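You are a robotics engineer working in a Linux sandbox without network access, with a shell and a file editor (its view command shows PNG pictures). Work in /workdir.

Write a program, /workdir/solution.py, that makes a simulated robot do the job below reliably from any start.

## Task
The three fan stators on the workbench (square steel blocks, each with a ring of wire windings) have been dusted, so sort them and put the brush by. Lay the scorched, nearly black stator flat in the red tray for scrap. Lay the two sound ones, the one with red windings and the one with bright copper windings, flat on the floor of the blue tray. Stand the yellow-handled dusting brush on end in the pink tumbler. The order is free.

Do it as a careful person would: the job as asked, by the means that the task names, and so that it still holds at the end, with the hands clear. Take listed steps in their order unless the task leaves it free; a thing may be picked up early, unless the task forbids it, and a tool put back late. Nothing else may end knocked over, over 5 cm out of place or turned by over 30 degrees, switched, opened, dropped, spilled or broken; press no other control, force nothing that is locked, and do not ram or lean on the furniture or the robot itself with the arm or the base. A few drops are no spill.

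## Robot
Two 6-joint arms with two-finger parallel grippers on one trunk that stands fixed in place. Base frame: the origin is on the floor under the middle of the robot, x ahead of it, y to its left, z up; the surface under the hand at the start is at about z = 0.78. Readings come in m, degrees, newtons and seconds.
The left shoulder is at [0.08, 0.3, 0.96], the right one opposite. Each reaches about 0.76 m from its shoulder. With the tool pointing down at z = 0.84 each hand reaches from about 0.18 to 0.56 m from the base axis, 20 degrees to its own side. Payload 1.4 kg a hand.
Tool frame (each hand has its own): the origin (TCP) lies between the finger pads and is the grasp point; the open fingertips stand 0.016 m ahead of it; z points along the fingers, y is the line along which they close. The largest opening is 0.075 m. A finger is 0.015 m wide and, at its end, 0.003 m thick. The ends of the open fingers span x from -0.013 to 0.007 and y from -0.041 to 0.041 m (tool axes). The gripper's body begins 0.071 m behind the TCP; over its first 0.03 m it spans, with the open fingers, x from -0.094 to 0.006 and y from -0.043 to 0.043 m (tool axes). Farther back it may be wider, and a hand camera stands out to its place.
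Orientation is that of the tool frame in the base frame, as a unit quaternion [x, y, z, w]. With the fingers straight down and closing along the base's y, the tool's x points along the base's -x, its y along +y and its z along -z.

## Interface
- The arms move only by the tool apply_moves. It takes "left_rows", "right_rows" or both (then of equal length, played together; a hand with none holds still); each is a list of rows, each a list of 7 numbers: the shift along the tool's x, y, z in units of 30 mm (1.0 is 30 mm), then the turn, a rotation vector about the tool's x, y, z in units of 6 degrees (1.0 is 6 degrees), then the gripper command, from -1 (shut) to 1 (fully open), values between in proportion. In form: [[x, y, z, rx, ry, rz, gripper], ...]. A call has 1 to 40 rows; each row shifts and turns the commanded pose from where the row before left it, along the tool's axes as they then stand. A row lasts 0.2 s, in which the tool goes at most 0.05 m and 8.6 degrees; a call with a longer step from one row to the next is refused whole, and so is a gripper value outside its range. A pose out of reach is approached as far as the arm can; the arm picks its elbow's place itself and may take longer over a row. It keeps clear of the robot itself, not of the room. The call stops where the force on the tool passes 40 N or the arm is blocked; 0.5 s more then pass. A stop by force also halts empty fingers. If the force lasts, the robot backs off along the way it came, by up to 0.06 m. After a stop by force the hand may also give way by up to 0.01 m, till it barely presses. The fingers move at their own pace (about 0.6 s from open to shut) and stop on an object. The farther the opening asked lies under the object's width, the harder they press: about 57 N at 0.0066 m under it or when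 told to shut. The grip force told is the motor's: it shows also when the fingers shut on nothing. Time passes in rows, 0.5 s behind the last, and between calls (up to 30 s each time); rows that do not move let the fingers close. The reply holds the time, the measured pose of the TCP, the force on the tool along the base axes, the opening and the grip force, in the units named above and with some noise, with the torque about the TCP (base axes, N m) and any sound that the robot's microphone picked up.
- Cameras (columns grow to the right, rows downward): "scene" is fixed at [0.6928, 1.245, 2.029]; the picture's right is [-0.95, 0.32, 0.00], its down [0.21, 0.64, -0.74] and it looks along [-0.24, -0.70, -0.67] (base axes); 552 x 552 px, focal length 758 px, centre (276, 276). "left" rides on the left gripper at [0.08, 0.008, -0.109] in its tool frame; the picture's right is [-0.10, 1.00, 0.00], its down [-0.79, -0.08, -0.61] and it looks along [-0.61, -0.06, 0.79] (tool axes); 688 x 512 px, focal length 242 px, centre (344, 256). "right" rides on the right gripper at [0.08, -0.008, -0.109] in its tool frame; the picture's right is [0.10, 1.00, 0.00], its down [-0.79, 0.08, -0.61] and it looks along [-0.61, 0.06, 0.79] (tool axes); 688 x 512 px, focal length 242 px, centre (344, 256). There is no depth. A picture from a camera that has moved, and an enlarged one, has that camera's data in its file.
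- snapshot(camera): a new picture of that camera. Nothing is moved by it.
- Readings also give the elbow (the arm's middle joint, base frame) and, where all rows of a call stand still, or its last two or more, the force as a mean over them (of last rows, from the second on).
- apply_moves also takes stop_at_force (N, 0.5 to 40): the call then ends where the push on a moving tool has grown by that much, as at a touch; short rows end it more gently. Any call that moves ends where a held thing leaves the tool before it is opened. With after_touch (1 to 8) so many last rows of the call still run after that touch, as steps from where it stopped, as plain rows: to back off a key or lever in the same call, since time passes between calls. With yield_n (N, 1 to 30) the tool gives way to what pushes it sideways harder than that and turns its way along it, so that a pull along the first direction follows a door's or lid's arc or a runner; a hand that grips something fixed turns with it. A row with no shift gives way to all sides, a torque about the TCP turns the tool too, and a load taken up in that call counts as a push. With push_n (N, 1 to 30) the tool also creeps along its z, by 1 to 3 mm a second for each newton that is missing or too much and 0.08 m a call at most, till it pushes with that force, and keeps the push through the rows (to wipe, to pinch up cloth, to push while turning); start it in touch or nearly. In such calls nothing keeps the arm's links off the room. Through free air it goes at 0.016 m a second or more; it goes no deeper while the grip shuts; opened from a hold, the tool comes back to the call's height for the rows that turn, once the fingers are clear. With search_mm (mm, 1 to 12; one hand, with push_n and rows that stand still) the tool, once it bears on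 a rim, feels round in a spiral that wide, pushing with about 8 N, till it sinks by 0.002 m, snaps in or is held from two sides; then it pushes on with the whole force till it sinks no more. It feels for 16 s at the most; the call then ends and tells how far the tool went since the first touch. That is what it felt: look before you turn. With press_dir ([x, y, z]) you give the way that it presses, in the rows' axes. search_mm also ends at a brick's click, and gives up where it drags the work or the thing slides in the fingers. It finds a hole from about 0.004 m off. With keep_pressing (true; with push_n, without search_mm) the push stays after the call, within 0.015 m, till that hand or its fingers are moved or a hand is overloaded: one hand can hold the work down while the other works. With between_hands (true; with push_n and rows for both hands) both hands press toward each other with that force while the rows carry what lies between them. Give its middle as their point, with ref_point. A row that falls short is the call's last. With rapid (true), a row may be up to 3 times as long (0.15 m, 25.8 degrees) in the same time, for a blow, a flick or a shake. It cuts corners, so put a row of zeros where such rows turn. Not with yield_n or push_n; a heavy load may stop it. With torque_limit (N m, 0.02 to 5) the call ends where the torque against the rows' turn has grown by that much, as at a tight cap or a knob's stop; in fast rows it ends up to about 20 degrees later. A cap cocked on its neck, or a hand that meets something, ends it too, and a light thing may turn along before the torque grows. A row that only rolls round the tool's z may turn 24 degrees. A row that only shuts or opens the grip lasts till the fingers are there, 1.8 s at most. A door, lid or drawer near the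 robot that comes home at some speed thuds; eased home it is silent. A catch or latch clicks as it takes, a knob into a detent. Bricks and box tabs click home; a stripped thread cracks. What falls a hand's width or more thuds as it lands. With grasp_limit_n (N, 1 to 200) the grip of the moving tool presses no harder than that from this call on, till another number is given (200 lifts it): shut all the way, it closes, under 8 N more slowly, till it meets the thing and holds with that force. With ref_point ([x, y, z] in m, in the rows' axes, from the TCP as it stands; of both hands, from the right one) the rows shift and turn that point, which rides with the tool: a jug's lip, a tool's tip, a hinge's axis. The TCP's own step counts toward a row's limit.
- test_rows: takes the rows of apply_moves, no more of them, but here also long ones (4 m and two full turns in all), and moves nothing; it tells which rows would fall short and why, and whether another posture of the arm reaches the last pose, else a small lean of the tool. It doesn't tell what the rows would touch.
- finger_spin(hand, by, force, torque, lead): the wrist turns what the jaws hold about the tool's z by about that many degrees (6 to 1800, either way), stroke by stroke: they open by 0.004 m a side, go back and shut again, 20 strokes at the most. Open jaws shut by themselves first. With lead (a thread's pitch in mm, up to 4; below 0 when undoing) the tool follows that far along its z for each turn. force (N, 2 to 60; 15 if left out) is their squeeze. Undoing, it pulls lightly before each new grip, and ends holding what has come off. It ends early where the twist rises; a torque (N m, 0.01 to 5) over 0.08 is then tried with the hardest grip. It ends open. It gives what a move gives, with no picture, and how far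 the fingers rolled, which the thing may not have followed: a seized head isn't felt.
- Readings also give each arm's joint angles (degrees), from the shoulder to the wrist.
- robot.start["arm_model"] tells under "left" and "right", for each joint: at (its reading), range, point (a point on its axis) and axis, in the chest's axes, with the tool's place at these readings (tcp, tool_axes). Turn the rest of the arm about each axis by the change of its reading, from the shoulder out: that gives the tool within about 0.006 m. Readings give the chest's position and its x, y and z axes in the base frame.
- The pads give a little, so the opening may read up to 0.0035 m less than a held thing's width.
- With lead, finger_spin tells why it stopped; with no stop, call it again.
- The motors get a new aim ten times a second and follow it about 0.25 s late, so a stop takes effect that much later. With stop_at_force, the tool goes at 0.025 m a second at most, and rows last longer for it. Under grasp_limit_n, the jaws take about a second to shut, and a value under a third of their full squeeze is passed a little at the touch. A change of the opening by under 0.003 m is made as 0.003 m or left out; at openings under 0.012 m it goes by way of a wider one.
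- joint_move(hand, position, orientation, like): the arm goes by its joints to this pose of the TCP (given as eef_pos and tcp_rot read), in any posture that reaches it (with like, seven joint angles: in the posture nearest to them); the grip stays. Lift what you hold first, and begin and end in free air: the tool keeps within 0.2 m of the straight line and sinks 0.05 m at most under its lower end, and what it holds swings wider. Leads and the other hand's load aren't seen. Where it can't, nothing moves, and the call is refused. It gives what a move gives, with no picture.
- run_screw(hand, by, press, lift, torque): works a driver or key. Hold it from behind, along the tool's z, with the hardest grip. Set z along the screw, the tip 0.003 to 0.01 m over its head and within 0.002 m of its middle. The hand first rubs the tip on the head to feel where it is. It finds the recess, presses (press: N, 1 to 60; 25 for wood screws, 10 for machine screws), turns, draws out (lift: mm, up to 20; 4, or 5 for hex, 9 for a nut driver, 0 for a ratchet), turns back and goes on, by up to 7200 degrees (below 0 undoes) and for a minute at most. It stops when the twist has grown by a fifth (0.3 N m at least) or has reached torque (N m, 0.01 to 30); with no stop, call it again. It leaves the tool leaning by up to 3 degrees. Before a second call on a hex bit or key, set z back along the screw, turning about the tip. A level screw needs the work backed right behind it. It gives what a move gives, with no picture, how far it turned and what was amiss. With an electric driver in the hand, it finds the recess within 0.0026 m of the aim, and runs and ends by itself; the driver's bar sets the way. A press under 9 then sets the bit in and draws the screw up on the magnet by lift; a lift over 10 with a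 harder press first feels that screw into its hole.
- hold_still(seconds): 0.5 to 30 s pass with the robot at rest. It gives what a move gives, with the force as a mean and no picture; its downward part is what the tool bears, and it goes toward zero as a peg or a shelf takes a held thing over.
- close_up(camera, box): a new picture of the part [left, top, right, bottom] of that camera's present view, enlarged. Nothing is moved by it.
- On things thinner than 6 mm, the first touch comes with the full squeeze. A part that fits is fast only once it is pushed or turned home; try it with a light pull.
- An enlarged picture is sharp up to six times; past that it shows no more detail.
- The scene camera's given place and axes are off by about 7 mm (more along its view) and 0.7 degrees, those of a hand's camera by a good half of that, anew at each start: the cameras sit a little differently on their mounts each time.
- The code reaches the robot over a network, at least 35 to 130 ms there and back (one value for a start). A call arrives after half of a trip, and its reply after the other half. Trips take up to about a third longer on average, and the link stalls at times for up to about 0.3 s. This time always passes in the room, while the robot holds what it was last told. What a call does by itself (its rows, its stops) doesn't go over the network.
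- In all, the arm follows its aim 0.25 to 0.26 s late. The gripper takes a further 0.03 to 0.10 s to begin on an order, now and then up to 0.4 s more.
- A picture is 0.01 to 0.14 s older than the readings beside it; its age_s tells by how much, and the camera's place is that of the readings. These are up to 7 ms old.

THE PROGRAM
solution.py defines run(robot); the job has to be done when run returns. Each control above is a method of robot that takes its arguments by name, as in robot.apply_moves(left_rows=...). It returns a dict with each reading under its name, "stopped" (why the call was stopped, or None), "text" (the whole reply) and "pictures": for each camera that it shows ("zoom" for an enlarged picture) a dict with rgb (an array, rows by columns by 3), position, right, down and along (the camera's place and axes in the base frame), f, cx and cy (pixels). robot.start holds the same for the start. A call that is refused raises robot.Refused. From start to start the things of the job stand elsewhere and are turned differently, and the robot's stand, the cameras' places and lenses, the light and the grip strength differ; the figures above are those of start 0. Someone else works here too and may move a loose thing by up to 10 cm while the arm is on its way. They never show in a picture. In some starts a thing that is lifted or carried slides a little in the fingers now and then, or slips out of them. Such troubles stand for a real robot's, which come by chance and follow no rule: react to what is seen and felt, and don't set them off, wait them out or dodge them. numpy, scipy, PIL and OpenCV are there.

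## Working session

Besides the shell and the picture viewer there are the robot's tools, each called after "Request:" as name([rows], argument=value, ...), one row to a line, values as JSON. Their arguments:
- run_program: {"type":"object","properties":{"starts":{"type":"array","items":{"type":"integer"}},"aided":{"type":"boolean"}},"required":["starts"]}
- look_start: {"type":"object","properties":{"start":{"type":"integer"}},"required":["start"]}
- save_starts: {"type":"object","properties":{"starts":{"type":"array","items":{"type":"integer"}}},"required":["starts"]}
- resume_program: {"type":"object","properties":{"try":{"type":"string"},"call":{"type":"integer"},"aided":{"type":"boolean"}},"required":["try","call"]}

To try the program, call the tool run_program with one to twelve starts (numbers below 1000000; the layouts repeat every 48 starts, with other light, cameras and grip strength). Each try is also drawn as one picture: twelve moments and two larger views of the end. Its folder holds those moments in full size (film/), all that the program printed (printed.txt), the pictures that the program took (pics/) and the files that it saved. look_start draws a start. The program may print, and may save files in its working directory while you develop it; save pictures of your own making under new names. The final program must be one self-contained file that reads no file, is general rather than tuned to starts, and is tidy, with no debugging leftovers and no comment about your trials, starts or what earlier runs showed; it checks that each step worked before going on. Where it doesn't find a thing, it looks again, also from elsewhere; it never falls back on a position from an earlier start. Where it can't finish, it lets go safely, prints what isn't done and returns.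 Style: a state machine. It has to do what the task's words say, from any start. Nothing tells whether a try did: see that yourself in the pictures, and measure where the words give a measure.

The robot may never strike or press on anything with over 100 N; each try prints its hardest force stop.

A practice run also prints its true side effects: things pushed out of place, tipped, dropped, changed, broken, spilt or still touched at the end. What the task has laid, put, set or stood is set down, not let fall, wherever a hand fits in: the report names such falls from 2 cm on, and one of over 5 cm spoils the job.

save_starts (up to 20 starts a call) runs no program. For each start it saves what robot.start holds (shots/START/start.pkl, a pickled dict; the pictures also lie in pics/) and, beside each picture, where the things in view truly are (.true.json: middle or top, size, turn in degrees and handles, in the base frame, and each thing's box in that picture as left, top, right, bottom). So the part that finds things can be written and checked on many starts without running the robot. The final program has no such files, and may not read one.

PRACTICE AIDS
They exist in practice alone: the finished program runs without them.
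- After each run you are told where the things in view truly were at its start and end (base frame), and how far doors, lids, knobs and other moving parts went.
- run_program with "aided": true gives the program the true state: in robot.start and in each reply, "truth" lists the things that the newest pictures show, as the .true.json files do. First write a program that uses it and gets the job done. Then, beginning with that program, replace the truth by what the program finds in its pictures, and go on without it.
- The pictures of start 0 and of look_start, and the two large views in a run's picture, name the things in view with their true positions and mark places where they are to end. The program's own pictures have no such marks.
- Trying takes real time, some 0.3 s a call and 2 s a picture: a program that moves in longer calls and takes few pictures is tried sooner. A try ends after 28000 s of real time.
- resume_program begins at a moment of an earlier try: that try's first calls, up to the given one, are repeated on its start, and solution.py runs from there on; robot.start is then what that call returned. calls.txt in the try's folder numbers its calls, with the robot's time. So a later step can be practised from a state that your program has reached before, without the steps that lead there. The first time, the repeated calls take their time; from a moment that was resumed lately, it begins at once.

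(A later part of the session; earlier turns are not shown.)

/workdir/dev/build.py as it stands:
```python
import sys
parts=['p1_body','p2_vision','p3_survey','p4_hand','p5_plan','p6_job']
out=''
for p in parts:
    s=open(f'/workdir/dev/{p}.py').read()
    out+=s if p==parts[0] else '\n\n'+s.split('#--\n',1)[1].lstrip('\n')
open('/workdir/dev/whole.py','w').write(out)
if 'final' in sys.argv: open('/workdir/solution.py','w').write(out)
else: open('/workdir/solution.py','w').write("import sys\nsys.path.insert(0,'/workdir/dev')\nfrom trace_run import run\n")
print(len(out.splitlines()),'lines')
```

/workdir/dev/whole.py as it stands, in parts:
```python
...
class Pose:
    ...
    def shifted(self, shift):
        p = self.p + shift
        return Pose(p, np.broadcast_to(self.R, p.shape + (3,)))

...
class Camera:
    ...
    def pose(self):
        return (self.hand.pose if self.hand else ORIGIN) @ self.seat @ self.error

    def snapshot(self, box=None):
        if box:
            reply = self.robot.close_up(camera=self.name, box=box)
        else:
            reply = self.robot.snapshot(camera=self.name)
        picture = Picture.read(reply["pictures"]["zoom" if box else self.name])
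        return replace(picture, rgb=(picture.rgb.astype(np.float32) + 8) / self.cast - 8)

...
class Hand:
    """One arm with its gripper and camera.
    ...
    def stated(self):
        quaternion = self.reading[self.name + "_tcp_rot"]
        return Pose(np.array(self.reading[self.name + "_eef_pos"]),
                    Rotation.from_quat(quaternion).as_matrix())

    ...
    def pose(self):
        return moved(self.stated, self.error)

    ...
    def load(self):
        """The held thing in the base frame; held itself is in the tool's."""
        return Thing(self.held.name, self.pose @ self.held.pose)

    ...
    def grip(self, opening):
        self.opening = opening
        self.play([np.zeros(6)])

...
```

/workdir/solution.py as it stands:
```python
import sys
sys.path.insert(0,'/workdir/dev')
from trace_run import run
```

View /workdir/runs/025_start134/film.png

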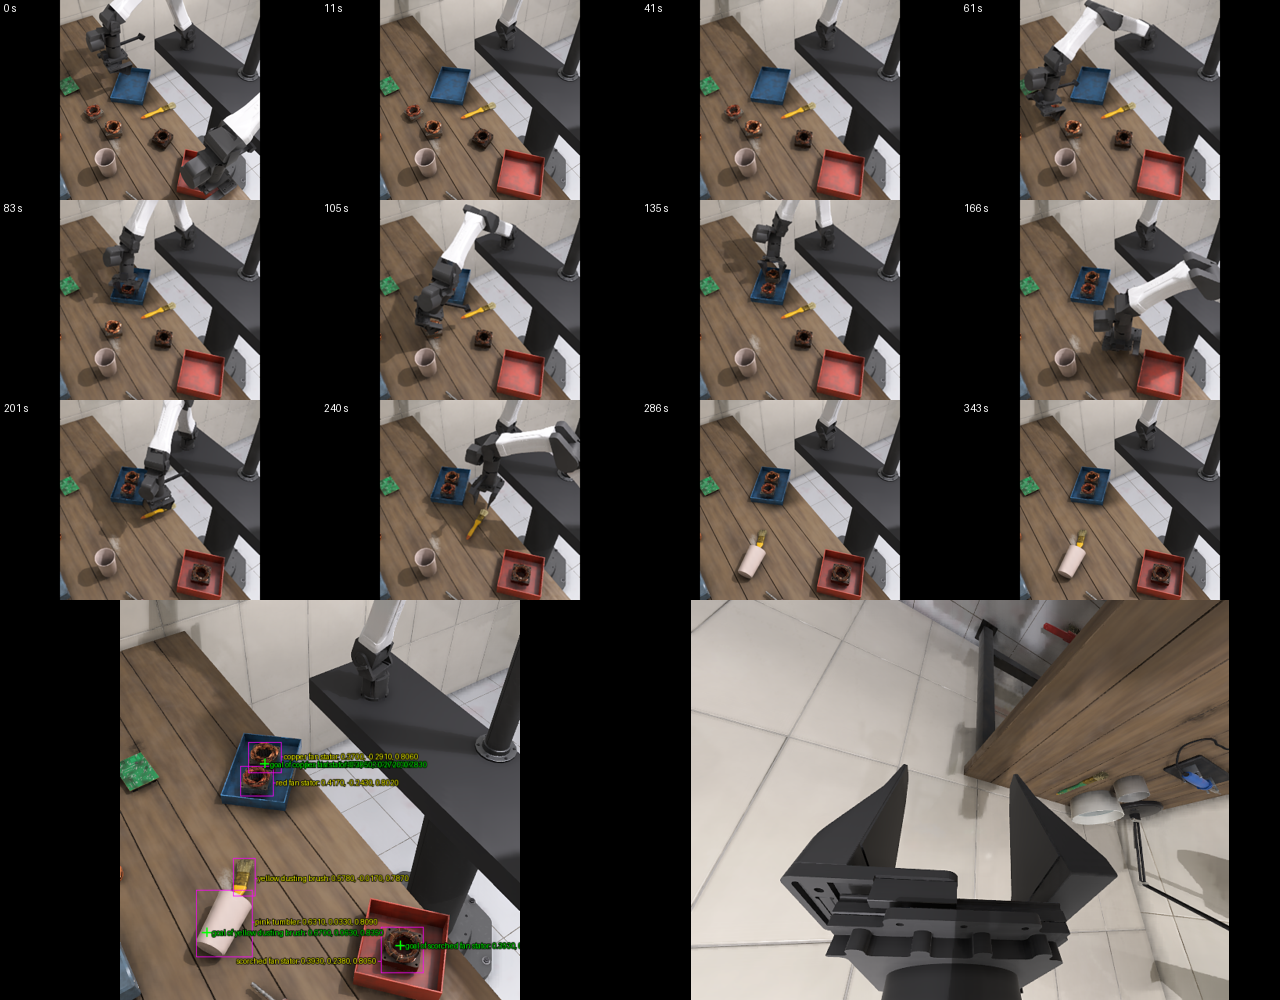

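```bash
cd /workdir/dev; cat p4_hand.py; cat p5_plan.py
```

```text
from p3_survey import *
#--

# ---------------------------------------------------------------- moving

class Stopped(Exception):
    """A move ended early: by force, by a blocked arm or because the load was lost."""


class Hand:
    """One arm with its gripper and camera.

    The pose that the motors state is not quite the true one: error is the difference, as last
    seen. The soft joints lag and sag: trim is how far the command leads for that.
    """
    PARKINGS = (70.0, 105.0, 140.0, 35.0)
    TRIM_LOW = np.array([-0.025, -0.025, -0.022, -0.1, -0.1, -0.1])
    TRIM_HIGH = np.array([0.025, 0.025, 0.045, 0.1, 0.1, 0.1])

    def __init__(self, robot, name):
        self.robot, self.name = robot, name
        self.arm = Arm(1 if name == "left" else -1)
        self.reading = robot.start
        self.command = self.stated
        self.error, self.trim = np.zeros(6), np.zeros(6)
        self.opening = FULL_GAP
        self.held = None
        self.parking, self.parked = self.PARKINGS[0], False
        self.camera = Camera(robot, name, self)

    @property
    def stated(self):
        quaternion = self.reading[self.name + "_tcp_rot"]
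        return Pose(np.array(self.reading[self.name + "_eef_pos"]),
                    Rotation.from_quat(quaternion).as_matrix())

    @property
    def pose(self):
        return moved(self.stated, self.error)

    @property
    def gap(self):
        return self.reading[self.name + "_finger_gap"]

    @property
    def load(self):
        """The held thing in the base frame; held itself is in the tool's."""
        return Thing(self.held.name, self.pose @ self.held.pose)

    def balls(self):
        balls = self.arm.balls(self.arm.solve(self.stated), self.gap)
        return carried(self.pose @ self.stated.inverse(), balls)

    def play(self, rows):
        grip = 2 * self.opening / FULL_GAP - 1
        rows = [[*(float(value) for value in row), grip] for row in rows]
        for first in range(0, len(rows), 40):
            try:
                self.reading = self.robot.apply_moves(**{self.name + "_rows": rows[first:first + 40]})
                reason = self.reading["stopped"]
            except self.robot.Refused as refusal:
                reason = str(refusal)
            if reason:
                self.command, self.trim = self.stated, np.zeros(6)
                raise Stopped(reason)

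    def grip(self, opening):
        self.opening = opening
        self.play([np.zeros(6)])

    def follow(self, path, stride):
        """Lead the tool through some poses, easing in and out, by at most a stride a row."""
        self.parked = False
        aims = moved(moved(path, -self.error), self.trim)
        places = np.concatenate([self.command.p[None], aims.p])
        turns = Rotation.from_matrix(np.concatenate([self.command.R[None], aims.R]))
        spans = np.maximum(norm(np.diff(places, axis=0)) / stride,
                           (turns[:-1].inv() * turns[1:]).magnitude() / np.radians(8))
        knots = np.concatenate([[0], np.cumsum(spans + 1e-6)])
        shares = np.linspace(0, 1, int(np.ceil(1.4 * knots[-1])) + 1)
        times = np.clip(shares - 0.4 * np.sin(2 * np.pi * shares) / (2 * np.pi), 0, 1) * knots[-1]
        poses = Pose(np.stack([np.interp(times, knots, axis) for axis in places.T], axis=-1),
                     Slerp(knots, turns)(times).as_matrix())
        steps = poses[:-1].inverse() @ poses[1:]
        self.command = poses[-1]
        self.play(np.hstack([steps.p / 0.03, np.degrees(Rotation.from_matrix(steps.R).as_rotvec()) / 6]))

    def go(self, pose, stride=0.02):
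        self.follow(pose[None], stride)

    def settle(self, pose, tolerance, rounds=5):
        """Trim the command till the tool is at a pose, less nicely in height; tells if it came near."""
        weights = np.array([1, 1, 0.4, 1, 1, 1])
        for _ in range(rounds):
            lack = change_between(self.pose, pose)
            if within(lack * weights, tolerance, 2.0):
                return True
            self.trim = np.clip(self.trim + lack, self.TRIM_LOW, self.TRIM_HIGH)
            self.go(pose)
        return within(change_between(self.pose, pose) * weights, tolerance + 0.003, 4.0)

    def reach(self, pose, tolerance, stride=0.02):
        self.go(pose, stride)
        return self.settle(pose, tolerance)

    def touch_down(self, pose, stride):
        """Go down to a pose and on till something bears the tool; tells how high over it that is.

        Well above the pose, one halt may be no more than the joints' friction.
        """
        self.go(pose, stride)
        halts = 0
        for _ in range(6):
            height = self.pose.p[2]
            self.trim[2] -= 0.006
            self.go(pose)
            halts = halts + 1 if height - self.pose.p[2] < 0.002 else 0
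            if halts >= (2 if height > pose.p[2] + 0.005 else 1):
                break
        return self.pose.p[2] - pose.p[2]

    def travel(self, goal, things, floor=BENCH):
        """Go to a pose round the things: an empty hand keeps high, a load stays low."""
        self.error = np.zeros(6)
        if not self.held:
            self.trim = np.zeros(6)
        first, last = self.arm.solve(self.stated), self.arm.solve(goal)
        straight = np.linspace(first, last, 4)
        shares = np.linspace(0, 1, 8)[1:, None]
        weights = np.array([1, 1, 1, 0.6, 0.4, 0.3])

        def route(detours):
            both, apart = detours[:, :6], detours[:, 6:]
            nodes = straight + np.stack([0 * both, both + apart, both - apart, 0 * both], axis=1)
            nodes[:, 1:3] = np.clip(nodes[:, 1:3], self.arm.low + 0.05, self.arm.high - 0.05)
            legs = np.diff(nodes, axis=1)
            return (nodes[:, :-1, None] + legs[:, :, None] * shares).reshape(len(nodes), -1, 6), legs

        def worth(detours):
            q, legs = route(detours)
            balls = self.arm.balls(q, self.gap)
            if self.held:
                load = carried(self.arm.links(q)[0] @ self.held.pose, self.held.balls())
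                balls = np.concatenate([balls, load], axis=-2)
            height = lowest(balls) - floor
            room = np.minimum(clearance(balls, things, berth=0.025), height - 0.01)
            cost = 12 * np.maximum(1 - room / 0.035, 0) ** 2
            cost += 1.5 * ramp(height, 0.05, 0.2) if self.held else 1.5 * ramp(height, 0.13, 0.03)
            lengths = norm(legs * weights)
            along = np.repeat(lengths, len(shares), axis=1) + 0.1
            return -(cost * along).sum(axis=1) / len(shares) - (lengths + 0.5 * lengths ** 2).sum(axis=1)

        detour, _ = maximise(worth, np.zeros(12), np.repeat([0.25, 0.12], 6), 12, 70)
        self.follow(self.arm.links(route(detour[None])[0][0])[0], 0.035 if self.held else 0.048)

    def parking_pose(self, heading):
        heading *= self.arm.side
        return Pose(self.arm.base + about(2, heading) @ [0.26, 0, 0.08], tool_axes(heading, 25.0))

    def choose_parking(self, things, eye):
        """Change to a parking place that hides less of the things from the scene camera."""
        points = np.concatenate([thing.pose.to_world(circle(8) * thing.half) for thing in things])

        def hidden(heading):
            balls = self.arm.balls(self.arm.solve(self.parking_pose(heading)), FULL_GAP)
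            return (sight_room(points, eye, balls) < 0.01).sum()

        best = min(self.PARKINGS, key=hidden)
        if hidden(best) < hidden(self.parking) - 1:
            self.parking, self.parked = best, False

    def park(self, things, floor=BENCH):
        """Swing out to the side, clear of the scene camera's view and of the other arm."""
        if not self.parked:
            self.opening = FULL_GAP
            self.travel(self.parking_pose(self.parking), things, floor)
            if not within(change_between(self.stated, self.command), 0.03, 6.0):
                self.command = self.stated
            self.parked = True

    def vantage(self, pose, thing):
        """A level tool's pose, rolled and drawn back so that its camera shows a thing below."""
        roll, pitch, back = grid([-90.0, 90.0], np.arange(0, 31, 10.0), np.arange(0, 0.13, 0.02))
        poses = pose @ Pose(np.outer(back, -UP), about(1, pitch) @ about(2, roll))
        aside, _, ahead = ((poses @ self.camera.seat).inverse() @ thing.pose).p.T
        q = self.arm.solve(poses)
        costs = (norm((q - self.arm.solve(pose))[:, :5]) + 4 * ramp(self.arm.slack(q), 5, -15)
                 + 3 * ramp(np.abs(aside) / ahead, 0.85, 1.5))
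        return poses[costs.argmin()]

    def sight(self, thing, others, doubt, limit):
        """Put the hand's error right, up to a limit, by a look at a thing whose place is known.

        Gives the thing as seen, or None, and whether it was where it should be.
        """
        view = self.camera.view(thing, min(doubt.reach, 0.05), others)
        if view is None:
            return None, False
        if thing.kind == "tumbler":
            guesses = [thing.resting(BENCH + step * doubt.height) for step in range(-3, 4)]
        else:
            guesses = [thing.spun(sign * doubt.spin) for sign in (-1, 1)]
        seen, match = fit(view, guesses, doubt)
        if match < SEEN[thing.kind]:
            return None, False
        error = change_between(self.stated, thing.pose @ seen.pose.inverse() @ self.pose)
        in_place = within(error - self.error, limit, 14.0)
        if in_place:
            self.error = error
        return seen, in_place

    def look_at_load(self):
        """Notice if the held thing has clearly slid or swung between the fingers."""
        view = self.camera.view(self.load, 0.025)
        if view:
            self.held = seat_in_hand(view, self.pose, self.held)


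def seat_in_hand(view, tool, held):
    """A held thing in the tool's frame as a view shows it; unchanged unless that is clearly better."""
    pad = Pose(np.array([0.0, 0.0, 0.011 * (held.kind == "brush")]), np.eye(3))
    axes = tool.R[:, [2, 0, 1]]

    def fitted(swings, doubt):
        turns = [pad @ Pose.turned(about(1, swing)) @ pad.inverse() for swing in swings]
        thing, match = fit(view, [Thing(held.name, tool @ swing @ held.pose) for swing in turns], doubt, axes)
        thing = Thing(held.name, tool.inverse() @ thing.pose)
        return thing, match if thing.distance(pad.p) < 0.008 else 0.0

    unmoved, match = fitted([0.0], Doubt(0.0, 0.0005, 0.0005, 0.5, 0.5))
    options = [(held, SEEN[held.kind]), (unmoved if held.kind == "brush" else held, match + 0.12)]
    swings = np.arange(-60, 61, 10.0)
    for turns, reach, spin, oddness in (([0.0], 0.05, 1.5, 0.0), (swings, 0.0, 4.0, 0.03),
                                        (swings, 0.03, 4.0, 0.1)):
        thing, match = fitted(turns, Doubt(reach, 0.004 if reach else 0.001, 0.001, 1.5, spin))
        options.append((thing, match - oddness))
    return max(options, key=lambda option: option[1])[0]
from p4_hand import *
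#--

# ---------------------------------------------------------------- planning

OPENINGS = {"stator": FULL_GAP, "brush": 0.052}
HOVER = 0.07
DETOUR_COST = 1.5


def copies(thing):
    """The turns about its own axes that leave a thing's shape the same."""
    spin, flip = grid([0.0, 90.0, 180.0, 270.0] if thing.kind == "stator" else [0.0], [0.0, 180.0])
    return Pose.turned(about(2, spin) @ about(0, flip))


def grips_for(thing):
    """Tool poses in the thing's frame, and what speaks against each."""
    if thing.kind == "stator":
        lean, offset = grid(np.arange(-50, 61, 5.0), [0.0, 0.016])
        places = np.stack([-np.sign(lean) * offset, 0 * lean, 0 * lean + 0.004], axis=-1)
        return Pose(places, tool_axes(0 * lean, lean)), (lean / 45) ** 2 + 0.7 * (offset > 0)
    heading, lean, along = grid([0.0, 180.0], np.arange(-25, 41, 5.0), [-0.042, 0.036])
    axes = tool_axes(heading, lean)
    tips = np.stack([along, 0 * along, 0.006 * np.abs(np.sin(np.radians(lean))) - 0.005], axis=-1)
    return Pose(tips - 0.016 * axes[..., 2], axes), (lean / 45) ** 2 + 4.5 * (along < 0)


def hooks_for(stator):
    """Tool poses in a stator's frame with the shut fingertips in its bore, and their costs."""
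    heading, lean = grid(np.arange(0, 90, 15.0), np.arange(20, 61, 5.0))
    axes = tool_axes(heading, lean)
    tips = about(2, heading) @ [-0.002, 0, stator.half[2] - 0.009]
    return Pose(tips - 0.016 * axes[..., 2], axes), 0.5 * (lean / 45) ** 2


@dataclass
class Site:
    """Poses in which a thing is taken up or set down, in a container or on the bench."""
    poses: Pose
    costs: np.ndarray
    container: Thing = None

    @property
    def in_tumbler(self):
        return bool(self.container) and self.container.kind == "tumbler"

    @property
    def rise(self):
        """How far over its pose a thing is clear of the container's walls."""
        return 2 * self.container.half[2] + 0.02 if self.container else HOVER


@dataclass
class Move:
    name: str
    hand: Hand
    pick: Pose
    grip: Pose
    site: Site
    cost: float
    drag: bool = False


class Planner:
    """Chooses hand, grip and place for one thing.

    A whim adds chance to the costs, so that what has failed is not simply repeated.
    """

    def __init__(self, name, things, overview, whim, tight=False):
        self.name, self.things, self.overview, self.whim = name, things, overview, whim
        self.tight = tight  # whether next to no room will do
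        self.others = [thing for thing in things.values() if thing.name != name]
        self.model = Thing(name, ORIGIN)
        self.grips, self.against = grips_for(self.model)

    def goal_site(self):
        container = self.things[GOALS[self.name]]
        if container.kind == "tumbler":
            spin, end, lean = grid(np.arange(0, 360, 10.0), [-90.0, 90.0], [-8.0, 0.0, 8.0])
            turns = about(2, spin) @ about(1, end + lean)
            out = self.model.half[0] - container.half[2] + TUMBLER_FLOOR + 0.005
            poses = Pose(container.pose.p - out * turns[..., 0] * np.sign(end)[:, None], turns)
            return Site(poses, 0.6 * (lean != 0), container)
        spare = container.half[:2] - 0.046
        x, y, spin = grid(np.linspace(-1, 1, 9) * spare[0], np.linspace(-1, 1, 5) * spare[1],
                          np.arange(0, 90, 15.0))
        height = 0 * x + TRAY_FLOOR - container.half[2] + self.model.half[2]
        poses = container.pose @ Pose(np.stack([x, y, height], axis=-1), about(2, spin))
        room = clearance(carried(poses, self.model.balls()), self.others)
        costs = 3 * ramp(room, 0.03, 0) ** 2
        mates = [name for name in STATORS if name != self.name and GOALS[name] == container.name]
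        if any(name not in self.things or not container.holds(self.things[name]) for name in mates):
            gaps = np.maximum(np.abs(x[:, None] - x), np.abs(y[:, None] - y)) - 2 * self.model.half[0]
            costs += 2 * (costs + 3 * ramp(gaps, 0.03, 0) ** 2).min(axis=1)  # room for the next one
        best = [i for i in np.argsort(costs)[:90] if room[i] > (0.004 if self.tight else 0.007)]
        return self.all_ways(poses[best], costs[best], container)

    def room_on_bench(self, poses):
        """The room round the thing at poses on the bench; none where the bench isn't bare."""
        balls = carried(poses, self.model.balls())
        ground = (balls[..., None, :3] * [1, 1, 0] + circle(4, 0.02, BENCH)).reshape(len(balls), -1, 3)
        bare = self.overview.sample("wood", self.overview.picture.project(ground), 5.0) > 0.6
        if self.name in self.things:
            itself = np.append(self.things[self.name].pose.p, norm(self.model.half) + 0.008)
            bare |= sight_room(ground, self.overview.eye, itself[None]) < 0
        return np.where(bare.all(axis=1), clearance(balls, self.others), 0)

    def bench_site(self):
        """Bare places on the bench, to change the grip or the hand at."""
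        span = 90 if self.model.kind == "stator" else 360
        x, y, spin = grid(np.arange(0.28, 0.57, 0.04), np.arange(-0.24, 0.25, 0.04), np.arange(0, span, 30.0))
        poses = Pose(np.stack([x, y, 0 * x + BENCH + self.model.half[2]], axis=-1), about(2, spin))
        room = self.room_on_bench(poses)
        good = np.flatnonzero(room > 0.02)
        good = good[::len(good) // 150 + 1]
        return self.all_ways(poses[good], ramp(room[good], 0.05, 0.02))

    def all_ways(self, poses, costs, container=None):
        alike = copies(self.model)
        return Site((poses[:, None] @ alike).flat(), np.repeat(costs, len(alike.p)), container)

    def table(self, arm, site, grips, gap=None):
        """The cost of each grip at each pose of a site; infinite where the hand can't be there."""
        tools = site.poses[:, None] @ grips
        low, high = arm.solve(tools), arm.solve(tools.shifted(site.rise * UP))
        slack = np.minimum(arm.slack(low), arm.slack(high))
        able = (slack > (0 if self.tight else 4)) & (tools.R[..., 2, 2] < (0.5 if site.in_tumbler else -0.3))
        balls = arm.balls(low[able], OPENINGS[self.model.kind] if gap is None else gap)
        bulky = np.ones(balls.shape[-2], bool)
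        bulky[:2 * len(arm.FINGER)] = np.tile(arm.FINGER[:, 1] < -0.03, 2)
        height = lowest(balls[:, bulky]) - BENCH
        room = np.minimum(clearance(balls, self.others, 0.0 if self.tight else 0.007), height)
        elbow = np.degrees(np.minimum(low[able], high[able])[:, 2])
        cost = (1.5 * ramp(slack[able], 20, 0) ** 2 + 4 * ramp(elbow, 60, 38) ** 2
                + 3 * ramp(room, 0.025, 0) ** 2 + 0.5 * ramp(height, 0.04, 0.02))
        if site.in_tumbler:
            watched = site.container.pose.p + np.concatenate(
                [circle(4, 0.03, 0.05), np.outer([0.08, 0.11, 0.14], UP)])
            hidden = sight_room(watched, self.overview.eye, arm.balls(high[able], 0.025)) < 0.008
            cost += 5 * hidden.mean(axis=-1)
        costs = np.full(able.shape, np.inf)
        costs[able] = np.where(room > (0 if self.tight else 0.005), cost, np.inf)
        return costs + site.costs[:, None]

    def start_site(self):
        return self.all_ways(self.things[self.name].pose[None], [0.0])

    def least(self, arm, site):
        """The least cost of each grip anywhere at a site."""
        return self.table(arm, site, self.grips).min(axis=0, initial=np.inf)

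    def goal_is_full(self, hands):
        return not any(np.isfinite(self.least(hand.arm, self.goal_site())).any() for hand in hands)

    def with_onward(self, site, hands):
        """The site with the cost added of going on from each of its places to the goal."""
        goal, ways = self.goal_site(), len(copies(self.model).p)
        onward = np.min([self.table(hand.arm, site, self.grips) + self.against + self.least(hand.arm, goal)
                         for hand in hands], axis=(0, 2))
        return replace(site, costs=np.repeat(onward.reshape(-1, ways).min(axis=1), ways) + DETOUR_COST)

    def carrying(self, hands, site):
        """The cheapest move of each hand that carries the thing to a site."""
        start = self.start_site()
        for hand in hands:
            costs = self.table(hand.arm, start, self.grips) + self.against + self.least(hand.arm, site)
            costs += self.whim(costs.shape)
            way, grip = np.unravel_index(costs.argmin(), costs.shape)
            yield Move(self.name, hand, start.poses[way], self.grips[grip], site, costs.min())

    def dragging(self, hands):
        """The cheapest move of each hand that draws a stator along the bench, nearer to hand."""
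        thing, start = self.things[self.name], self.start_site()
        shifts = np.multiply.outer(np.arange(0.03, 0.13, 0.015), circle(24))
        poses = thing.pose.shifted(shifts.reshape(-1, 3))
        room = np.minimum.accumulate(self.room_on_bench(poses).reshape(len(shifts), -1)).ravel()
        free = room > 0.012
        site = self.with_onward(self.all_ways(poses[free], ramp(room[free], 0.04, 0.012)), hands)
        hooks, against = hooks_for(thing)
        shifts = site.poses.p - thing.pose.p
        for hand in hands if free.any() else ():
            first = np.tile(self.table(hand.arm, start, hooks, 0.0), (free.sum(), 1))
            tools = site.poses[:, None] @ hooks
            pulling = dot(tools.R[..., 2], shifts[:, None]) < 0
            costs = first + self.table(hand.arm, site, hooks, 0.0) + against + 8 * norm(shifts)[:, None]
            costs = np.where(pulling, costs, np.inf) + self.whim(costs.shape)
            end, hook = np.unravel_index(costs.argmin(), costs.shape)
            yield Move(self.name, hand, site.poses[end].shifted(-shifts[end]), hooks[hook],
                       Site(site.poses[end], None), costs.min(), drag=True)

    def direct_moves(self, hands):
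        return list(self.carrying(hands, self.goal_site()))

    def detours(self, hands):
        """Moves to a better place on the bench, from where the thing then goes to its goal."""
        thing = self.things[self.name]
        moves = list(self.carrying(hands, self.with_onward(self.bench_site(), hands)))
        if thing.kind == "stator" and thing.is_flat and floor_at(thing.pose.p, self.others) == BENCH:
            moves += self.dragging(hands)
        return moves

    def best_place(self, hand, site):
        """The pose at a site in which a hand best sets down what it holds, or None."""
        grip = hand.held.pose.inverse()
        way = norm(hand.arm.solve(site.poses @ grip) - hand.arm.solve(hand.stated))
        costs = self.table(hand.arm, site, grip[None])[:, 0] + 0.25 * way + self.whim(way.shape)
        return site.poses[costs.argmin()] if np.isfinite(costs).any() else None
```

```bash
cd /workdir/dev; cat p1_body.py; ls ../runs/025_start134 ../runs/025_start134/pics | head -20
```

```text
"""Sort three fan stators into two trays and stand the dusting brush in the tumbler."""
from collections import Counter
from contextlib import suppress
from dataclasses import dataclass, replace
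from enum import Enum, auto

import cv2
import numpy as np
from scipy.optimize import linear_sum_assignment
from scipy.spatial.transform import Rotation, Slerp

UP = np.array([0.0, 0.0, 1.0])
BENCH = 0.78
FULL_GAP = 0.075

# Outer sizes of the things of the job, along their own axes.
SIZES = {
    "scorched stator": (0.062, 0.062, 0.044),
    "red stator": (0.060, 0.060, 0.038),
    "copper stator": (0.062, 0.062, 0.047),
    "brush": (0.161, 0.031, 0.010),
    "tumbler": (0.065, 0.065, 0.098),
    "red tray": (0.140, 0.140, 0.050),
    "blue tray": (0.200, 0.140, 0.028),
}
GOALS = {
    "scorched stator": "red tray",
    "red stator": "blue tray",
    "copper stator": "blue tray",
    "brush": "tumbler",
}
STATORS = [name for name in GOALS if name.endswith("stator")]
TRAY_WALL = 0.004
TRAY_FLOOR = 0.003
TUMBLER_FLOOR = 0.007

# The plate of the trunk that bears the arms.
PLATE_MIDDLE = np.array([0.041, 0.0, 0.825])
PLATE_HALF = np.array([0.121, 0.4335, 0.030])


# ---------------------------------------------------------------- geometry

def dot(a, b):
    return np.einsum("...i,...i->...", a, b)


def norm(v):
    return np.sqrt(dot(v, v))


def unit(v):
    return v / norm(v)[..., None]


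def turn(rotvec):
    """Rotation matrices of rotation vectors (radians)."""
    rotvec = np.asarray(rotvec, float)
    matrices = Rotation.from_rotvec(rotvec.reshape(-1, 3)).as_matrix()
    return matrices.reshape(rotvec.shape + (3,))


def about(axis, degrees):
    """Rotation matrices about the x (0), y (1) or z (2) axis."""
    return turn(np.radians(degrees)[..., None] * np.eye(3)[axis])


def grid(*ranges):
    """Every combination of the given values, as one flat array for each range."""
    return [a.ravel() for a in np.meshgrid(*ranges, indexing="ij")]


def ramp(value, off, on):
    """0 at off, 1 at on, and no farther."""
    return np.clip((value - off) / (on - off), 0, 1)


def circle(count, radius=1.0, z=0.0):
    angles = np.arange(count) * 2 * np.pi / count
    return np.stack([radius * np.cos(angles), radius * np.sin(angles), 0 * angles + z], axis=-1)


def frame(x, y, z):
    """The corners of a level rectangle, the first one twice."""
    return np.array([(x, y, z), (-x, y, z), (-x, -y, z), (x, -y, z), (x, y, z)])


def box_distance(points, half):
    beyond = [np.abs(points[..., i]) - size for i, size in enumerate(half)]
    outside = np.sqrt(sum(np.maximum(gap, 0) ** 2 for gap in beyond))
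    return outside + np.minimum(np.maximum.reduce(beyond), 0)


@dataclass
class Pose:
    """A place p and a rotation matrix R, or arrays of them."""
    p: np.ndarray
    R: np.ndarray

    def __matmul__(self, other):
        return Pose(self.p + dot(self.R, other.p[..., None, :]), self.R @ other.R)

    def __getitem__(self, index):
        return Pose(self.p[index], self.R[index])

    @classmethod
    def turned(cls, R):
        return cls(np.zeros(R.shape[:-1]), R)

    def flat(self):
        return Pose(self.p.reshape(-1, 3), self.R.reshape(-1, 3, 3))

    def inverse(self):
        back = np.swapaxes(self.R, -1, -2)
        return Pose(-dot(back, self.p[..., None, :]), back)

    def shifted(self, shift):
        p = self.p + shift
        return Pose(p, np.broadcast_to(self.R, p.shape + (3,)))

    def to_world(self, points):
        return self.p[..., None, :] + points @ np.swapaxes(self.R, -1, -2)

    def to_local(self, points):
        return (points - self.p) @ self.R


ORIGIN = Pose.turned(np.eye(3))


def moved(pose, changes):
    """The pose shifted (m) and turned (radians) along the base's axes."""
    return Pose(pose.p + changes[..., :3], turn(changes[..., 3:]) @ pose.R)


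def change_between(start, end):
    """The shift and turn by which one pose is moved to another."""
    return np.concatenate([end.p - start.p, Rotation.from_matrix(end.R @ start.R.T).as_rotvec()])


def within(change, metres, degrees):
    return norm(change[:3]) < metres and norm(change[3:]) < np.radians(degrees)


def maximise(worth, start, spread, rounds, count=100):
    """Evolution strategy: the best of some rounds of trials spread about a start."""
    rng = np.random.default_rng(0)
    mean, shape = np.array(start, float), np.diag(spread)
    best, best_worth = mean, -np.inf
    for _ in range(rounds):
        trials = mean + rng.normal(size=(count, len(shape))) @ shape
        trials[0], trials[1] = best, mean
        values = worth(trials)
        elite = trials[np.argsort(-values)[:count // 7]]
        best, best_worth = elite[0], values.max()
        shape = (elite - 0.5 * (mean + elite.mean(axis=0))) / np.sqrt(len(elite))
        mean = elite.mean(axis=0)
    return best, best_worth


def tool_axes(heading, lean):
    """Fingers down, then leaning away from the camera towards the heading (degrees)."""
    return about(2, heading) @ about(1, 180.0 - np.asarray(lean))


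@dataclass
class Thing:
    name: str
    pose: Pose

    @property
    def kind(self):
        return self.name.split()[-1]

    @property
    def half(self):
        return np.array(SIZES[self.name]) / 2

    def distance(self, points):
        """Signed distance of points from the thing; a tray counts by its walls only."""
        local, half = self.pose.to_local(points), self.half
        if self.kind == "tumbler":
            flat = np.stack([norm(local[..., :2]), local[..., 2]], axis=-1)
            return box_distance(flat, half[1:])
        if self.kind == "tray":
            wall = box_distance(local[..., :2], half[:2] - TRAY_WALL / 2)
            return box_distance(np.stack([wall, local[..., 2]], axis=-1), [TRAY_WALL / 2, half[2]])
        return box_distance(local, half - 0.004) - 0.004

    def balls(self):
        """Balls (x, y, z, radius) in the thing's own frame that stand for its outside."""
        if self.kind == "brush":
            x = np.linspace(-0.0755, 0.0755, 9)
            return np.stack([x, 0 * x, 0 * x, 0 * x + 0.005], axis=-1)
        side, ring = self.half[0] - 0.009, self.half[2] - 0.009
        centres = [frame(side, side, 0)[:4], circle(8, side, ring), circle(8, side, -ring)]
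        return np.insert(np.concatenate(centres), 3, 0.009, axis=1)

    @property
    def bottom(self):
        """The height of its lowest point."""
        return lowest(carried(self.pose, self.balls())) if self.name in GOALS else (
            self.pose.p[..., 2] - self.half[2])

    @property
    def is_flat(self):
        return abs(self.pose.R[2, 2]) > 0.99

    @property
    def foot(self):
        """The middle of its lower end; a brush has that at an end of its length."""
        axis = 0 if self.kind == "brush" else 2
        return self.pose.p - self.pose.R[:, axis] * np.sign(self.pose.R[2, axis]) * self.half[axis]

    def resting(self, floor, way=UP):
        """The thing slid along a way till it touches a floor."""
        shift = np.multiply.outer(floor - self.bottom, way / way[2])
        return Thing(self.name, self.pose.shifted(shift))

    def holds(self, thing):
        """Whether this tray or tumbler has the thing in it as the job asks."""
        if self.kind == "tumbler":
            return abs(thing.pose.R[2, 0]) > 0.8 and self.distance(thing.foot) < 0.003
        inside = box_distance(self.pose.to_local(thing.pose.p), self.half[:2] - 0.028) < 0
        return inside and thing.is_flat

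    def spun(self, degrees, axis=UP):
        return Thing(self.name, Pose(self.pose.p, turn(np.radians(degrees) * axis) @ self.pose.R))


def floor_at(point, things):
    """The height of the bench, or of a tray's floor, under a point."""
    in_tray = any(thing.kind == "tray" and box_distance(thing.pose.to_local(point), thing.half[:2]) < 0
                  for thing in things)
    return BENCH + TRAY_FLOOR * in_tray


# ---------------------------------------------------------------- the robot's body

class Arm:
    """Closed-form kinematics and a ball model of one arm.

    Joints: swing, shoulder, elbow, wrist pitch, wrist yaw, roll (radians).
    """
    UPPER, FORE, WRIST, HAND = 0.264, 0.2522, 0.0741, 0.1662
    SHOULDER_OFFSET, TCP_OFFSET, CRANK = 0.02, 0.0441, 0.2402

    # One finger in the tool's axes: x, z and half of its thickness there.
    FINGER = np.array([
        (-0.005, 0.0135, 0.002), (0.005, 0.0135, 0.002), (-0.011, 0, 0.004), (0.003, 0, 0.004),
        (-0.025, -0.02, 0.007), (0, -0.02, 0.007), (-0.045, -0.04, 0.01), (-0.024, -0.04, 0.01),
        (-0.003, -0.04, 0.01), (-0.082, -0.06, 0.013), (-0.045, -0.06, 0.013),
        (-0.006, -0.06, 0.013)])
    PALM = np.array([
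        (-0.082, -0.031, -0.08, 0.013), (-0.082, 0.031, -0.08, 0.013), (-0.082, 0, -0.09, 0.02),
        (-0.006, -0.031, -0.08, 0.013), (-0.006, 0.031, -0.08, 0.013), (-0.006, 0, -0.08, 0.013),
        (-0.044, 0, -0.1, 0.033), (-0.044, 0, -0.14, 0.033), (-0.044, 0, -0.175, 0.035),
        (0.015, 0, -0.126, 0.01), (0.045, 0, -0.126, 0.012), (0.085, 0, -0.125, 0.019)])

    def __init__(self, side):
        self.side = side
        self.base = np.array([0.06, 0.3 * side, 0.96])
        self.low = np.radians([-148, -88, 34, -88, -88, -118])
        self.high = np.radians([148, 118, 175, 88, 88, 118])

    def solve(self, pose):
        """Joint angles for tool poses; out of reach, the elbow ends past its limit."""
        x, z = pose.R[..., 0], pose.R[..., 2]
        wrist = pose.p - self.HAND * z - self.TCP_OFFSET * x - self.base
        swing = np.arctan2(wrist[..., 1], wrist[..., 0])
        out = np.stack([np.cos(swing), np.sin(swing), 0 * swing], axis=-1)
        slope = np.arctan2(dot(z, out), z[..., 2]) % (2 * np.pi)
        r = dot(wrist, out) - self.SHOULDER_OFFSET - self.WRIST * np.sin(slope)
        h = wrist[..., 2] - self.WRIST * np.cos(slope)
        cosine = (r * r + h * h - self.UPPER ** 2 - self.FORE ** 2) / (2 * self.UPPER * self.FORE)
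        bend = np.arccos(np.clip(cosine, -1, 1))
        shoulder = np.arctan2(r, h) - np.arctan2(self.FORE * np.sin(bend),
                                                 self.UPPER + self.FORE * np.cos(bend))
        elbow = bend + self.CRANK
        yaw = np.arcsin(np.clip(dot(z, np.cross(UP, out)), -1, 1))
        unrolled = np.cos(slope)[..., None] * out - np.sin(slope)[..., None] * UP
        roll = np.arctan2(dot(x, np.cross(z, unrolled)), dot(x, unrolled))
        return np.stack([swing, shoulder, elbow, slope - shoulder - elbow, yaw, roll], axis=-1)

    def slack(self, q):
        """Degrees to the nearest joint limit; negative for postures that can't be had."""
        return np.degrees(np.minimum(q - self.low, self.high - q).min(axis=-1))

    def links(self, q):
        """The tool's pose, and balls (x, y, z, radius) along the arm."""
        swing, shoulder, elbow, pitch, yaw, roll = np.moveaxis(q, -1, 0)
        out = np.stack([np.cos(swing), np.sin(swing), 0 * swing], axis=-1)

        def sloping(angle):
            return np.sin(angle)[..., None] * out + np.cos(angle)[..., None] * UP

        slope = shoulder + elbow + pitch
        at_shoulder = self.base + self.SHOULDER_OFFSET * out
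        at_elbow = at_shoulder + self.UPPER * sloping(shoulder)
        at_pitch = at_elbow + self.FORE * sloping(shoulder + elbow - self.CRANK)
        at_wrist = at_pitch + self.WRIST * sloping(slope)
        z = np.cos(yaw)[..., None] * sloping(slope) + np.sin(yaw)[..., None] * np.cross(UP, out)
        unrolled = sloping(slope + np.pi / 2)
        x = np.cos(roll)[..., None] * unrolled + np.sin(roll)[..., None] * np.cross(z, unrolled)
        tool = Pose(at_wrist + self.HAND * z + self.TCP_OFFSET * x,
                    np.stack([x, np.cross(z, x), z], axis=-1))
        centres = [at_elbow + (at_pitch - at_elbow) * t for t in np.linspace(0, 1, 5)]
        centres += [0.3 * at_shoulder + 0.7 * at_elbow, at_wrist - 0.055 * unrolled]
        centres = np.stack(centres, axis=-2)
        return tool, np.concatenate([centres, np.full(centres.shape[:-1] + (1,), 0.048)], axis=-1)

    def hand_balls(self, gap):
        x, z, r = self.FINGER.T
        fingers = [np.stack([x, sign * (gap / 2 + r), z, r], axis=-1) for sign in (-1, 1)]
        return np.concatenate(fingers + [self.PALM])

    def balls(self, q, gap):
        """Balls for the fingers, then the palm, the camera and the arm, in the base frame."""
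        tool, links = self.links(q)
        return np.concatenate([carried(tool, self.hand_balls(gap)), links], axis=-2)


def carried(pose, balls):
    """Balls given in a moving frame, at that frame's poses."""
    centres = pose.to_world(balls[:, :3])
    radii = np.broadcast_to(balls[:, 3:], centres.shape[:-1] + (1,))
    return np.concatenate([centres, radii], axis=-1)


def trunk_distance(points):
    """Distance from the plate that bears the arms, their feet on it and the mast."""
    plate = box_distance(points - PLATE_MIDDLE, PLATE_HALF)
    mast = norm(points[..., :2] - [-0.04, 0]) - 0.04
    mirrored = np.abs(points - [0.06, 0, 0.93]) - [0, 0.3, 0]
    return np.minimum(np.minimum(plate, mast), box_distance(mirrored, [0.045, 0.045, 0.07]))


def lowest(balls):
    return (balls[..., 2] - balls[..., 3]).min(axis=-1)


def clearance(balls, things, berth=0.007):
    """The least room between sets of balls and the trunk or the things; the tumbler gets a berth."""
    points = balls[..., :3]
    room = trunk_distance(points)
    for thing in things:
        room = np.minimum(room, thing.distance(points) - berth * (thing.kind == "tumbler"))
    return (room - balls[..., 3]).min(axis=-1)


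def sight_room(points, eye, balls):
    """How far the line from each point to the eye stays outside a set of balls."""
    rays = unit(eye - points)[..., None, :]
    offsets = balls[..., None, :, :3] - points[..., None, :]
    nearest = np.maximum(dot(offsets, rays), 0)[..., None] * rays
    return (norm(offsets - nearest) - balls[..., None, :, 3]).min(axis=-1)
../runs/025_start134:
calls.txt
film
film.png
fits.pkl
forces.pkl
pics
printed.txt
solution.py
trace.txt

../runs/025_start134/pics:
000_left.json
000_left.png
000_right.json
000_right.png
000_scene.json
000_scene.png
007_scene.json
007_scene.png
```

```bash
cd /workdir/dev; cat > probe2.py <<'E'
import sys
sys.path.insert(0,'/workdir/dev')
import numpy as np, cv2, whole as W
def run(robot):
    r=robot.hold_still(seconds=0.5)
    class R:
        start=dict(r);Refused=robot.Refused
        def __getattr__(s,k): return getattr(robot,k)
    R.start['pictures']={c:robot.snapshot(camera=c)['pictures'][c] for c in('scene','left','right')}
    h=W.Hand(R(),'left');ims=[]
    def shot(tag):
        p=R.start['pictures']['scene'];c=np.array([0.62,0.06,0.87])-p['position']
        u=p['cx']+p['f']*np.dot(c,p['right'])/np.dot(c,p['along']);v=p['cy']+p['f']*np.dot(c,p['down'])/np.dot(c,p['along'])
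        z=robot.close_up(camera='scene',box=[int(u-60),int(v-60),int(u+60),int(v+60)])
        ims.append(cv2.resize(z['pictures']['zoom']['rgb'],(420,420)))
        print(tag,np.round(h.stated.p,3),np.round(h.stated.R[:,2],2),np.round(h.stated.R[:,0],2),np.round(h.reading['left_force']),[(t['name'][:6],t.get('centre')) for t in z.get('truth',[]) if 'brush' in t['name'] or 'tumbler' in t['name']])
    h.opening=0
    shot('down')
    h.command=h.stated.shifted(np.array([0,0,-0.017]))
    h.grip(0.075);shot('open')
    back=h.pose.shifted(0.012*W.UP-0.05*h.pose.R[:,2]);h.trim[2]=-0.017
    h.go(back,0.012);shot('back')
    h.go(back.shifted(0.07*W.UP));shot('up')
    cv2.imwrite('/workdir/view/a.png',np.vstack([np.hstack(ims[:2]),np.hstack(ims[2:])])[...,::-1])
E
printf "import sys\nsys.path.insert(0,'/workdir/dev')\nfrom probe2 import run\n" > ../solution.py
```

```text
(no output)
```

Request:
resume_program(try="025_start134", call=240, aided=true)

```text
start 134: the program ran to its end; ended at 281 s after 11 calls; force stops 0; side effects: tumbler tipped; tumbler was pushed out of place; picture: runs/026_start134/film.png
truly, at the start (base frame, m): scorched fan stator middle [0.424, 0.045, 0.802], turned 115.0 degrees; red tray top [0.393, 0.238, 0.783], turned 43.0 degrees; red fan stator middle [0.593, -0.212, 0.799], turned 102.0 degrees; blue tray top [0.385, -0.272, 0.783], turned -131.0 degrees; copper fan stator middle [0.562, -0.091, 0.804], turned -20.0 degrees; yellow dusting brush middle [0.36, -0.085, 0.785], turned 175.0 degrees; pink tumbler middle [0.648, 0.043, 0.829], turned 130.0 degrees; blue tray middle [0.385, -0.272, 0.794], turned -131.0 degrees; red tray middle [0.393, 0.238, 0.805], turned 43.0 degrees; stator bolt middle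 [0.567, 0.3, 0.783], turned -130.0 degrees; fan rotor middle [0.617, 0.201, 0.796], turned -70.0 degrees; stator bolt middle [0.635, 0.333, 0.783], turned -60.0 degrees; fan regulator board middle [0.63, -0.425, 0.788], turned -86.0 degrees; fan capacitor middle [0.6, 0.49, 0.787], turned -30.0 degrees; hank of copper wire middle [0.765, -0.195, 0.786], turned -80.0 degrees; hank of burnt wire middle [0.795, -0.275, 0.786], turned -80.0 degrees
truly, at the end (base frame, m): scorched fan stator middle [0.393, 0.238, 0.805], turned 134.0 degrees; red tray top [0.393, 0.238, 0.783], turned 43.0 degrees; red fan stator middle [0.417, -0.243, 0.802], turned 139.0 degrees; copper fan stator middle [0.37, -0.291, 0.806], turned 49.0 degrees; yellow dusting brush middle [0.502, 0.036, 0.787], turned 180.0 degrees; pink tumbler middle [0.585, 0.032, 0.809], turned 84.0 degrees; fan rotor middle [0.617, 0.201, 0.796], turned -70.0 degrees; test key middle [0.832, -0.072, 0.832], slid to -0.0 (shut 0.0, open 0.002); reel of solder middle [0.855, 0.115, 0.792], turned -90.0 degrees; red tray middle [0.393, 0.238, 0.805], turned 43.0 degrees; tester power key middle [0.882, -0.072, 0.832], slid to -0.0 (shut 0.0, open 0.002); hank of copper wire middle [0.765, -0.195, 0.786], turned -80.0 degrees; coil tester middle [0.9, -0.02, 0.835], turned -90.0 degrees; reel of winding wire middle [0.925, 0.205, 0.805], turned -90.0 degrees; blue tray middle [0.385, -0.272, 0.794], turned -131.0 degrees; bottom right small parts cabinet drawer middle [1.014, 0.184, 1.009], slid to 0.0 (shut 0.0, open 0.125)
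truly, parts that move: tester power key slides from 0 (shut) to 2 (open) mm: -0 at the start, -0 to -0 on the way, -0 at the end; station power key slides from 0 (shut) to 2 (open) mm: -0 at the start, -0 to -0 on the way, -0 at the end; test key slides from 0 (shut) to 2 (open) mm: -0 at the start, -0 to -0 on the way, -0 at the end; bottom right small parts cabinet drawer slides from 0 (shut) to 125 (open) mm: 0 at the start, 0 to 0 on the way, 0 at the end
down [0.646 0.048 0.893] [ 0.97  0.17 -0.14] [-0.14 -0.02 -0.99] [-1. -0.  3.] [('yellow', [0.653, 0.049, 0.864]), ('pink t', [0.651, 0.041, 0.829])]
open [0.646 0.048 0.893] [ 0.97  0.17 -0.14] [-0.14 -0.02 -0.99] [-0.  0.  3.] [('yellow', [0.639, 0.048, 0.859]), ('pink t', [0.651, 0.041, 0.829])]
back [0.596 0.044 0.887] [ 0.97  0.17 -0.18] [-0.18  0.02 -0.98] [ 4. -2. -2.] [('yellow', [0.595, 0.039, 0.854]), ('pink t', [0.621, 0.036, 0.835])]
up [0.597 0.043 0.954] [ 0.97  0.17 -0.18] [-0.18  0.02 -0.98] [ 1.  1. -3.] [('yellow', [0.502, 0.036, 0.787]), ('pink t', [0.585, 0.032, 0.809])]
```

View /workdir/view/a.png

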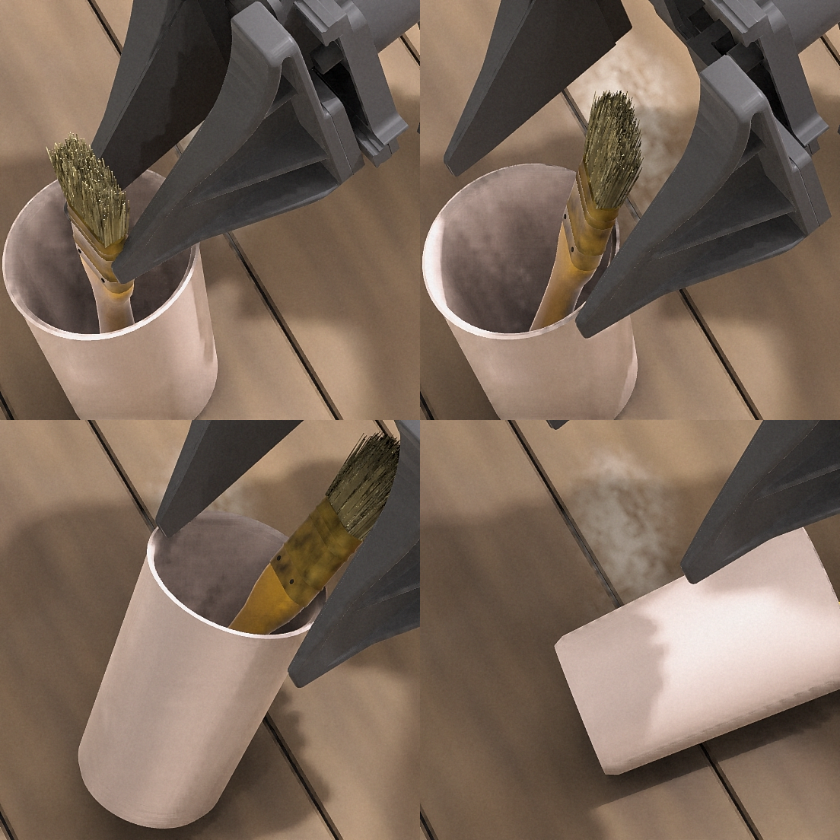

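```bash
cd /workdir/dev; python3 build.py
```

```text
1838 lines
```

```bash
cd /workdir/runs/025_start181; awk '$1>=242 && $1<=330' trace.txt | cut -c1-190; python3 - <<'E'
import pickle,numpy as np
for f in pickle.load(open('forces.pkl','rb')):
    if 242<=f[0]<=292: print(f[0],f[1],np.round(f[2]),np.round(f[3]))
E
```

```text
242 284.9   found scene tumtu[1,0] redtr[1,2] blutr[1,3] scost[0,1] redst[0,1] copst[1,2] brubr[1,-3]tilt79
242 284.9 SEARCH
242 284.9 CHOOSE
242 284.9   move red stator right cost 8.8 lean 55 grip [-13,-8,19] DRAG [-116,31] to None
242 284.9 APPROACH
244 297.4   cal right 1.12
246 298.5   fit red stator 0.61 d [2,-5,-10]
246 298.5   sight red stator True err [-9,3,9][0,-4,3]
250 302.8   settle True [1,1,3][0,-1,0] trim [4,-2,10][0,-1,0]
251 302.8   fit red stator 0.27 d [-1,-3,-2]
251 302.8   sight red stator False err [-9,3,9][0,-4,3]
251 302.8 RECOVER
252 304.3 SURVEY
266 310.7   found scene tumtu[1,0] redtr[1,2] blutr[1,2] scost[0,1] redst[0,1] copst[1,2] brubr[0,-4]tilt68
266 310.7 SEARCH
266 310.7 CHOOSE
266 310.7   move red stator right cost 8.7 lean 55 grip [-13,-8,19] DRAG [-116,31] to None
266 310.7 APPROACH
270 324.8   fit red stator 0.54 d [-2,-7,-9]
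270 324.8   sight red stator True err [-9,4,7][1,-6,2]
276 331.4   settle False [-1,-1,-17][-1,2,0] trim [25,-3,10][1,0,-1]
276 331.4 RECOVER
277 332.4 SURVEY
292 339.1   found scene tumtu[1,0] redtr[1,2] blutr[-12,-64] scost[0,1] redst[0,1] copst[0,2] brubr[3,-9]tilt79
292 339.1 SEARCH
292 339.1 CHOOSE
292 339.1   move red stator right cost 5.7 lean 55 grip [-11,-11,19] DRAG [-116,-31] to None
292 339.1 APPROACH
295 353.5   settle True [-2,-5,-5][-1,1,0] trim [3,-4,-9][-1,0,0]
296 353.5   fit red stator 0.64 d [0,-6,-14]
296 353.5   sight red stator True err [-9,5,13][0,-4,2]
298 356.1   settle True [0,0,3][0,0,0] trim [2,-9,-14][-1,1,-1]
299 356.1   fit red stator 0.53 d [2,-2,0]
299 356.1   sight red stator True err [-10,7,13][0,-4,1]
303 359.7 DRAG
304 361.0   gap 0.0
311 368.1   touch -3 trim -28
313 376.2 SURVEY
326 382.0   found scene tumtu[1,0] redtr[1,2] blutr[0,1] scost[0,1] redst[0,1] copst[1,1] brubr[1,-2]tilt79
326 382.0 SEARCH
326 382.0 CHOOSE
326 382.0   move red stator right cost 1.6 lean 35 grip [0,0,4]  to blue tray
326 382.0 APPROACH
328 393.4   settle True [0,-1,-7][0,0,0] trim [0,0,0][0,0,0]
329 393.4   fit red stator 0.67 d [-5,-6,-8]
329 393.4   sight red stator True err [-3,3,8][1,-5,2]
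243 approach [-11.  -8.  -1.] [ 27.  62.   0.  45.  24. 118.  22.]
245 approach [-7. -4. -2.] [ 27.  62.   0.  45.  24. 118.  22.]
247 approach [2. 1. 0.] [ 27.  74.   0.  28.  34. 118.  24.]
248 approach [12.  6.  0.] [ 26.  76.   0.  26.  33. 118.  25.]
249 approach [-7. -3. -2.] [ 26.  74.   0.  32.  30. 119.  25.]
250 approach [ 9.  4. -0.] [ 26.  76.   0.  25.  35. 118.  25.]
252 recover [-5. -2.  2.] [ 26.  76.   0.  18.  41. 118.  24.]
253 survey [ 2. -4.  4.] [-70. -15.   0. 114.  56.  90.   0.]
267 approach [4. 3. 1.] [ 28.  60.   0.  47.  23. 118.  22.]
268 approach [-2. -1.  0.] [ 28.  60.   0.  47.  23. 118.  22.]
269 approach [-4.  0.  0.] [ 27.  61.   0.  46.  23. 118.  22.]
271 approach [-3. -1.  1.] [ 26.  79.   0.  18.  40. 118.  24.]
272 approach [ 7.  3. -2.] [ 26.  80.   0.  19.  40. 118.  24.]
273 approach [-4. -1.  3.] [ 26.  78.   0.  16.  40. 118.  24.]
274 approach [ 2.  1. -1.] [ 26.  81.   0.  19.  41. 118.  24.]
275 approach [ 4.  3. -0.] [ 26.  78.   0.  19.  40. 118.  24.]
276 approach [-3. -1.  3.] [ 26.  78.   0.  18.  40. 118.  24.]
277 recover [-7. -2.  1.] [ 26.  77.   0.  18.  41. 118.  24.]
278 survey [ 1.  2. -2.] [-73. -17.   0. 117.  54.  91.  -4.]
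```

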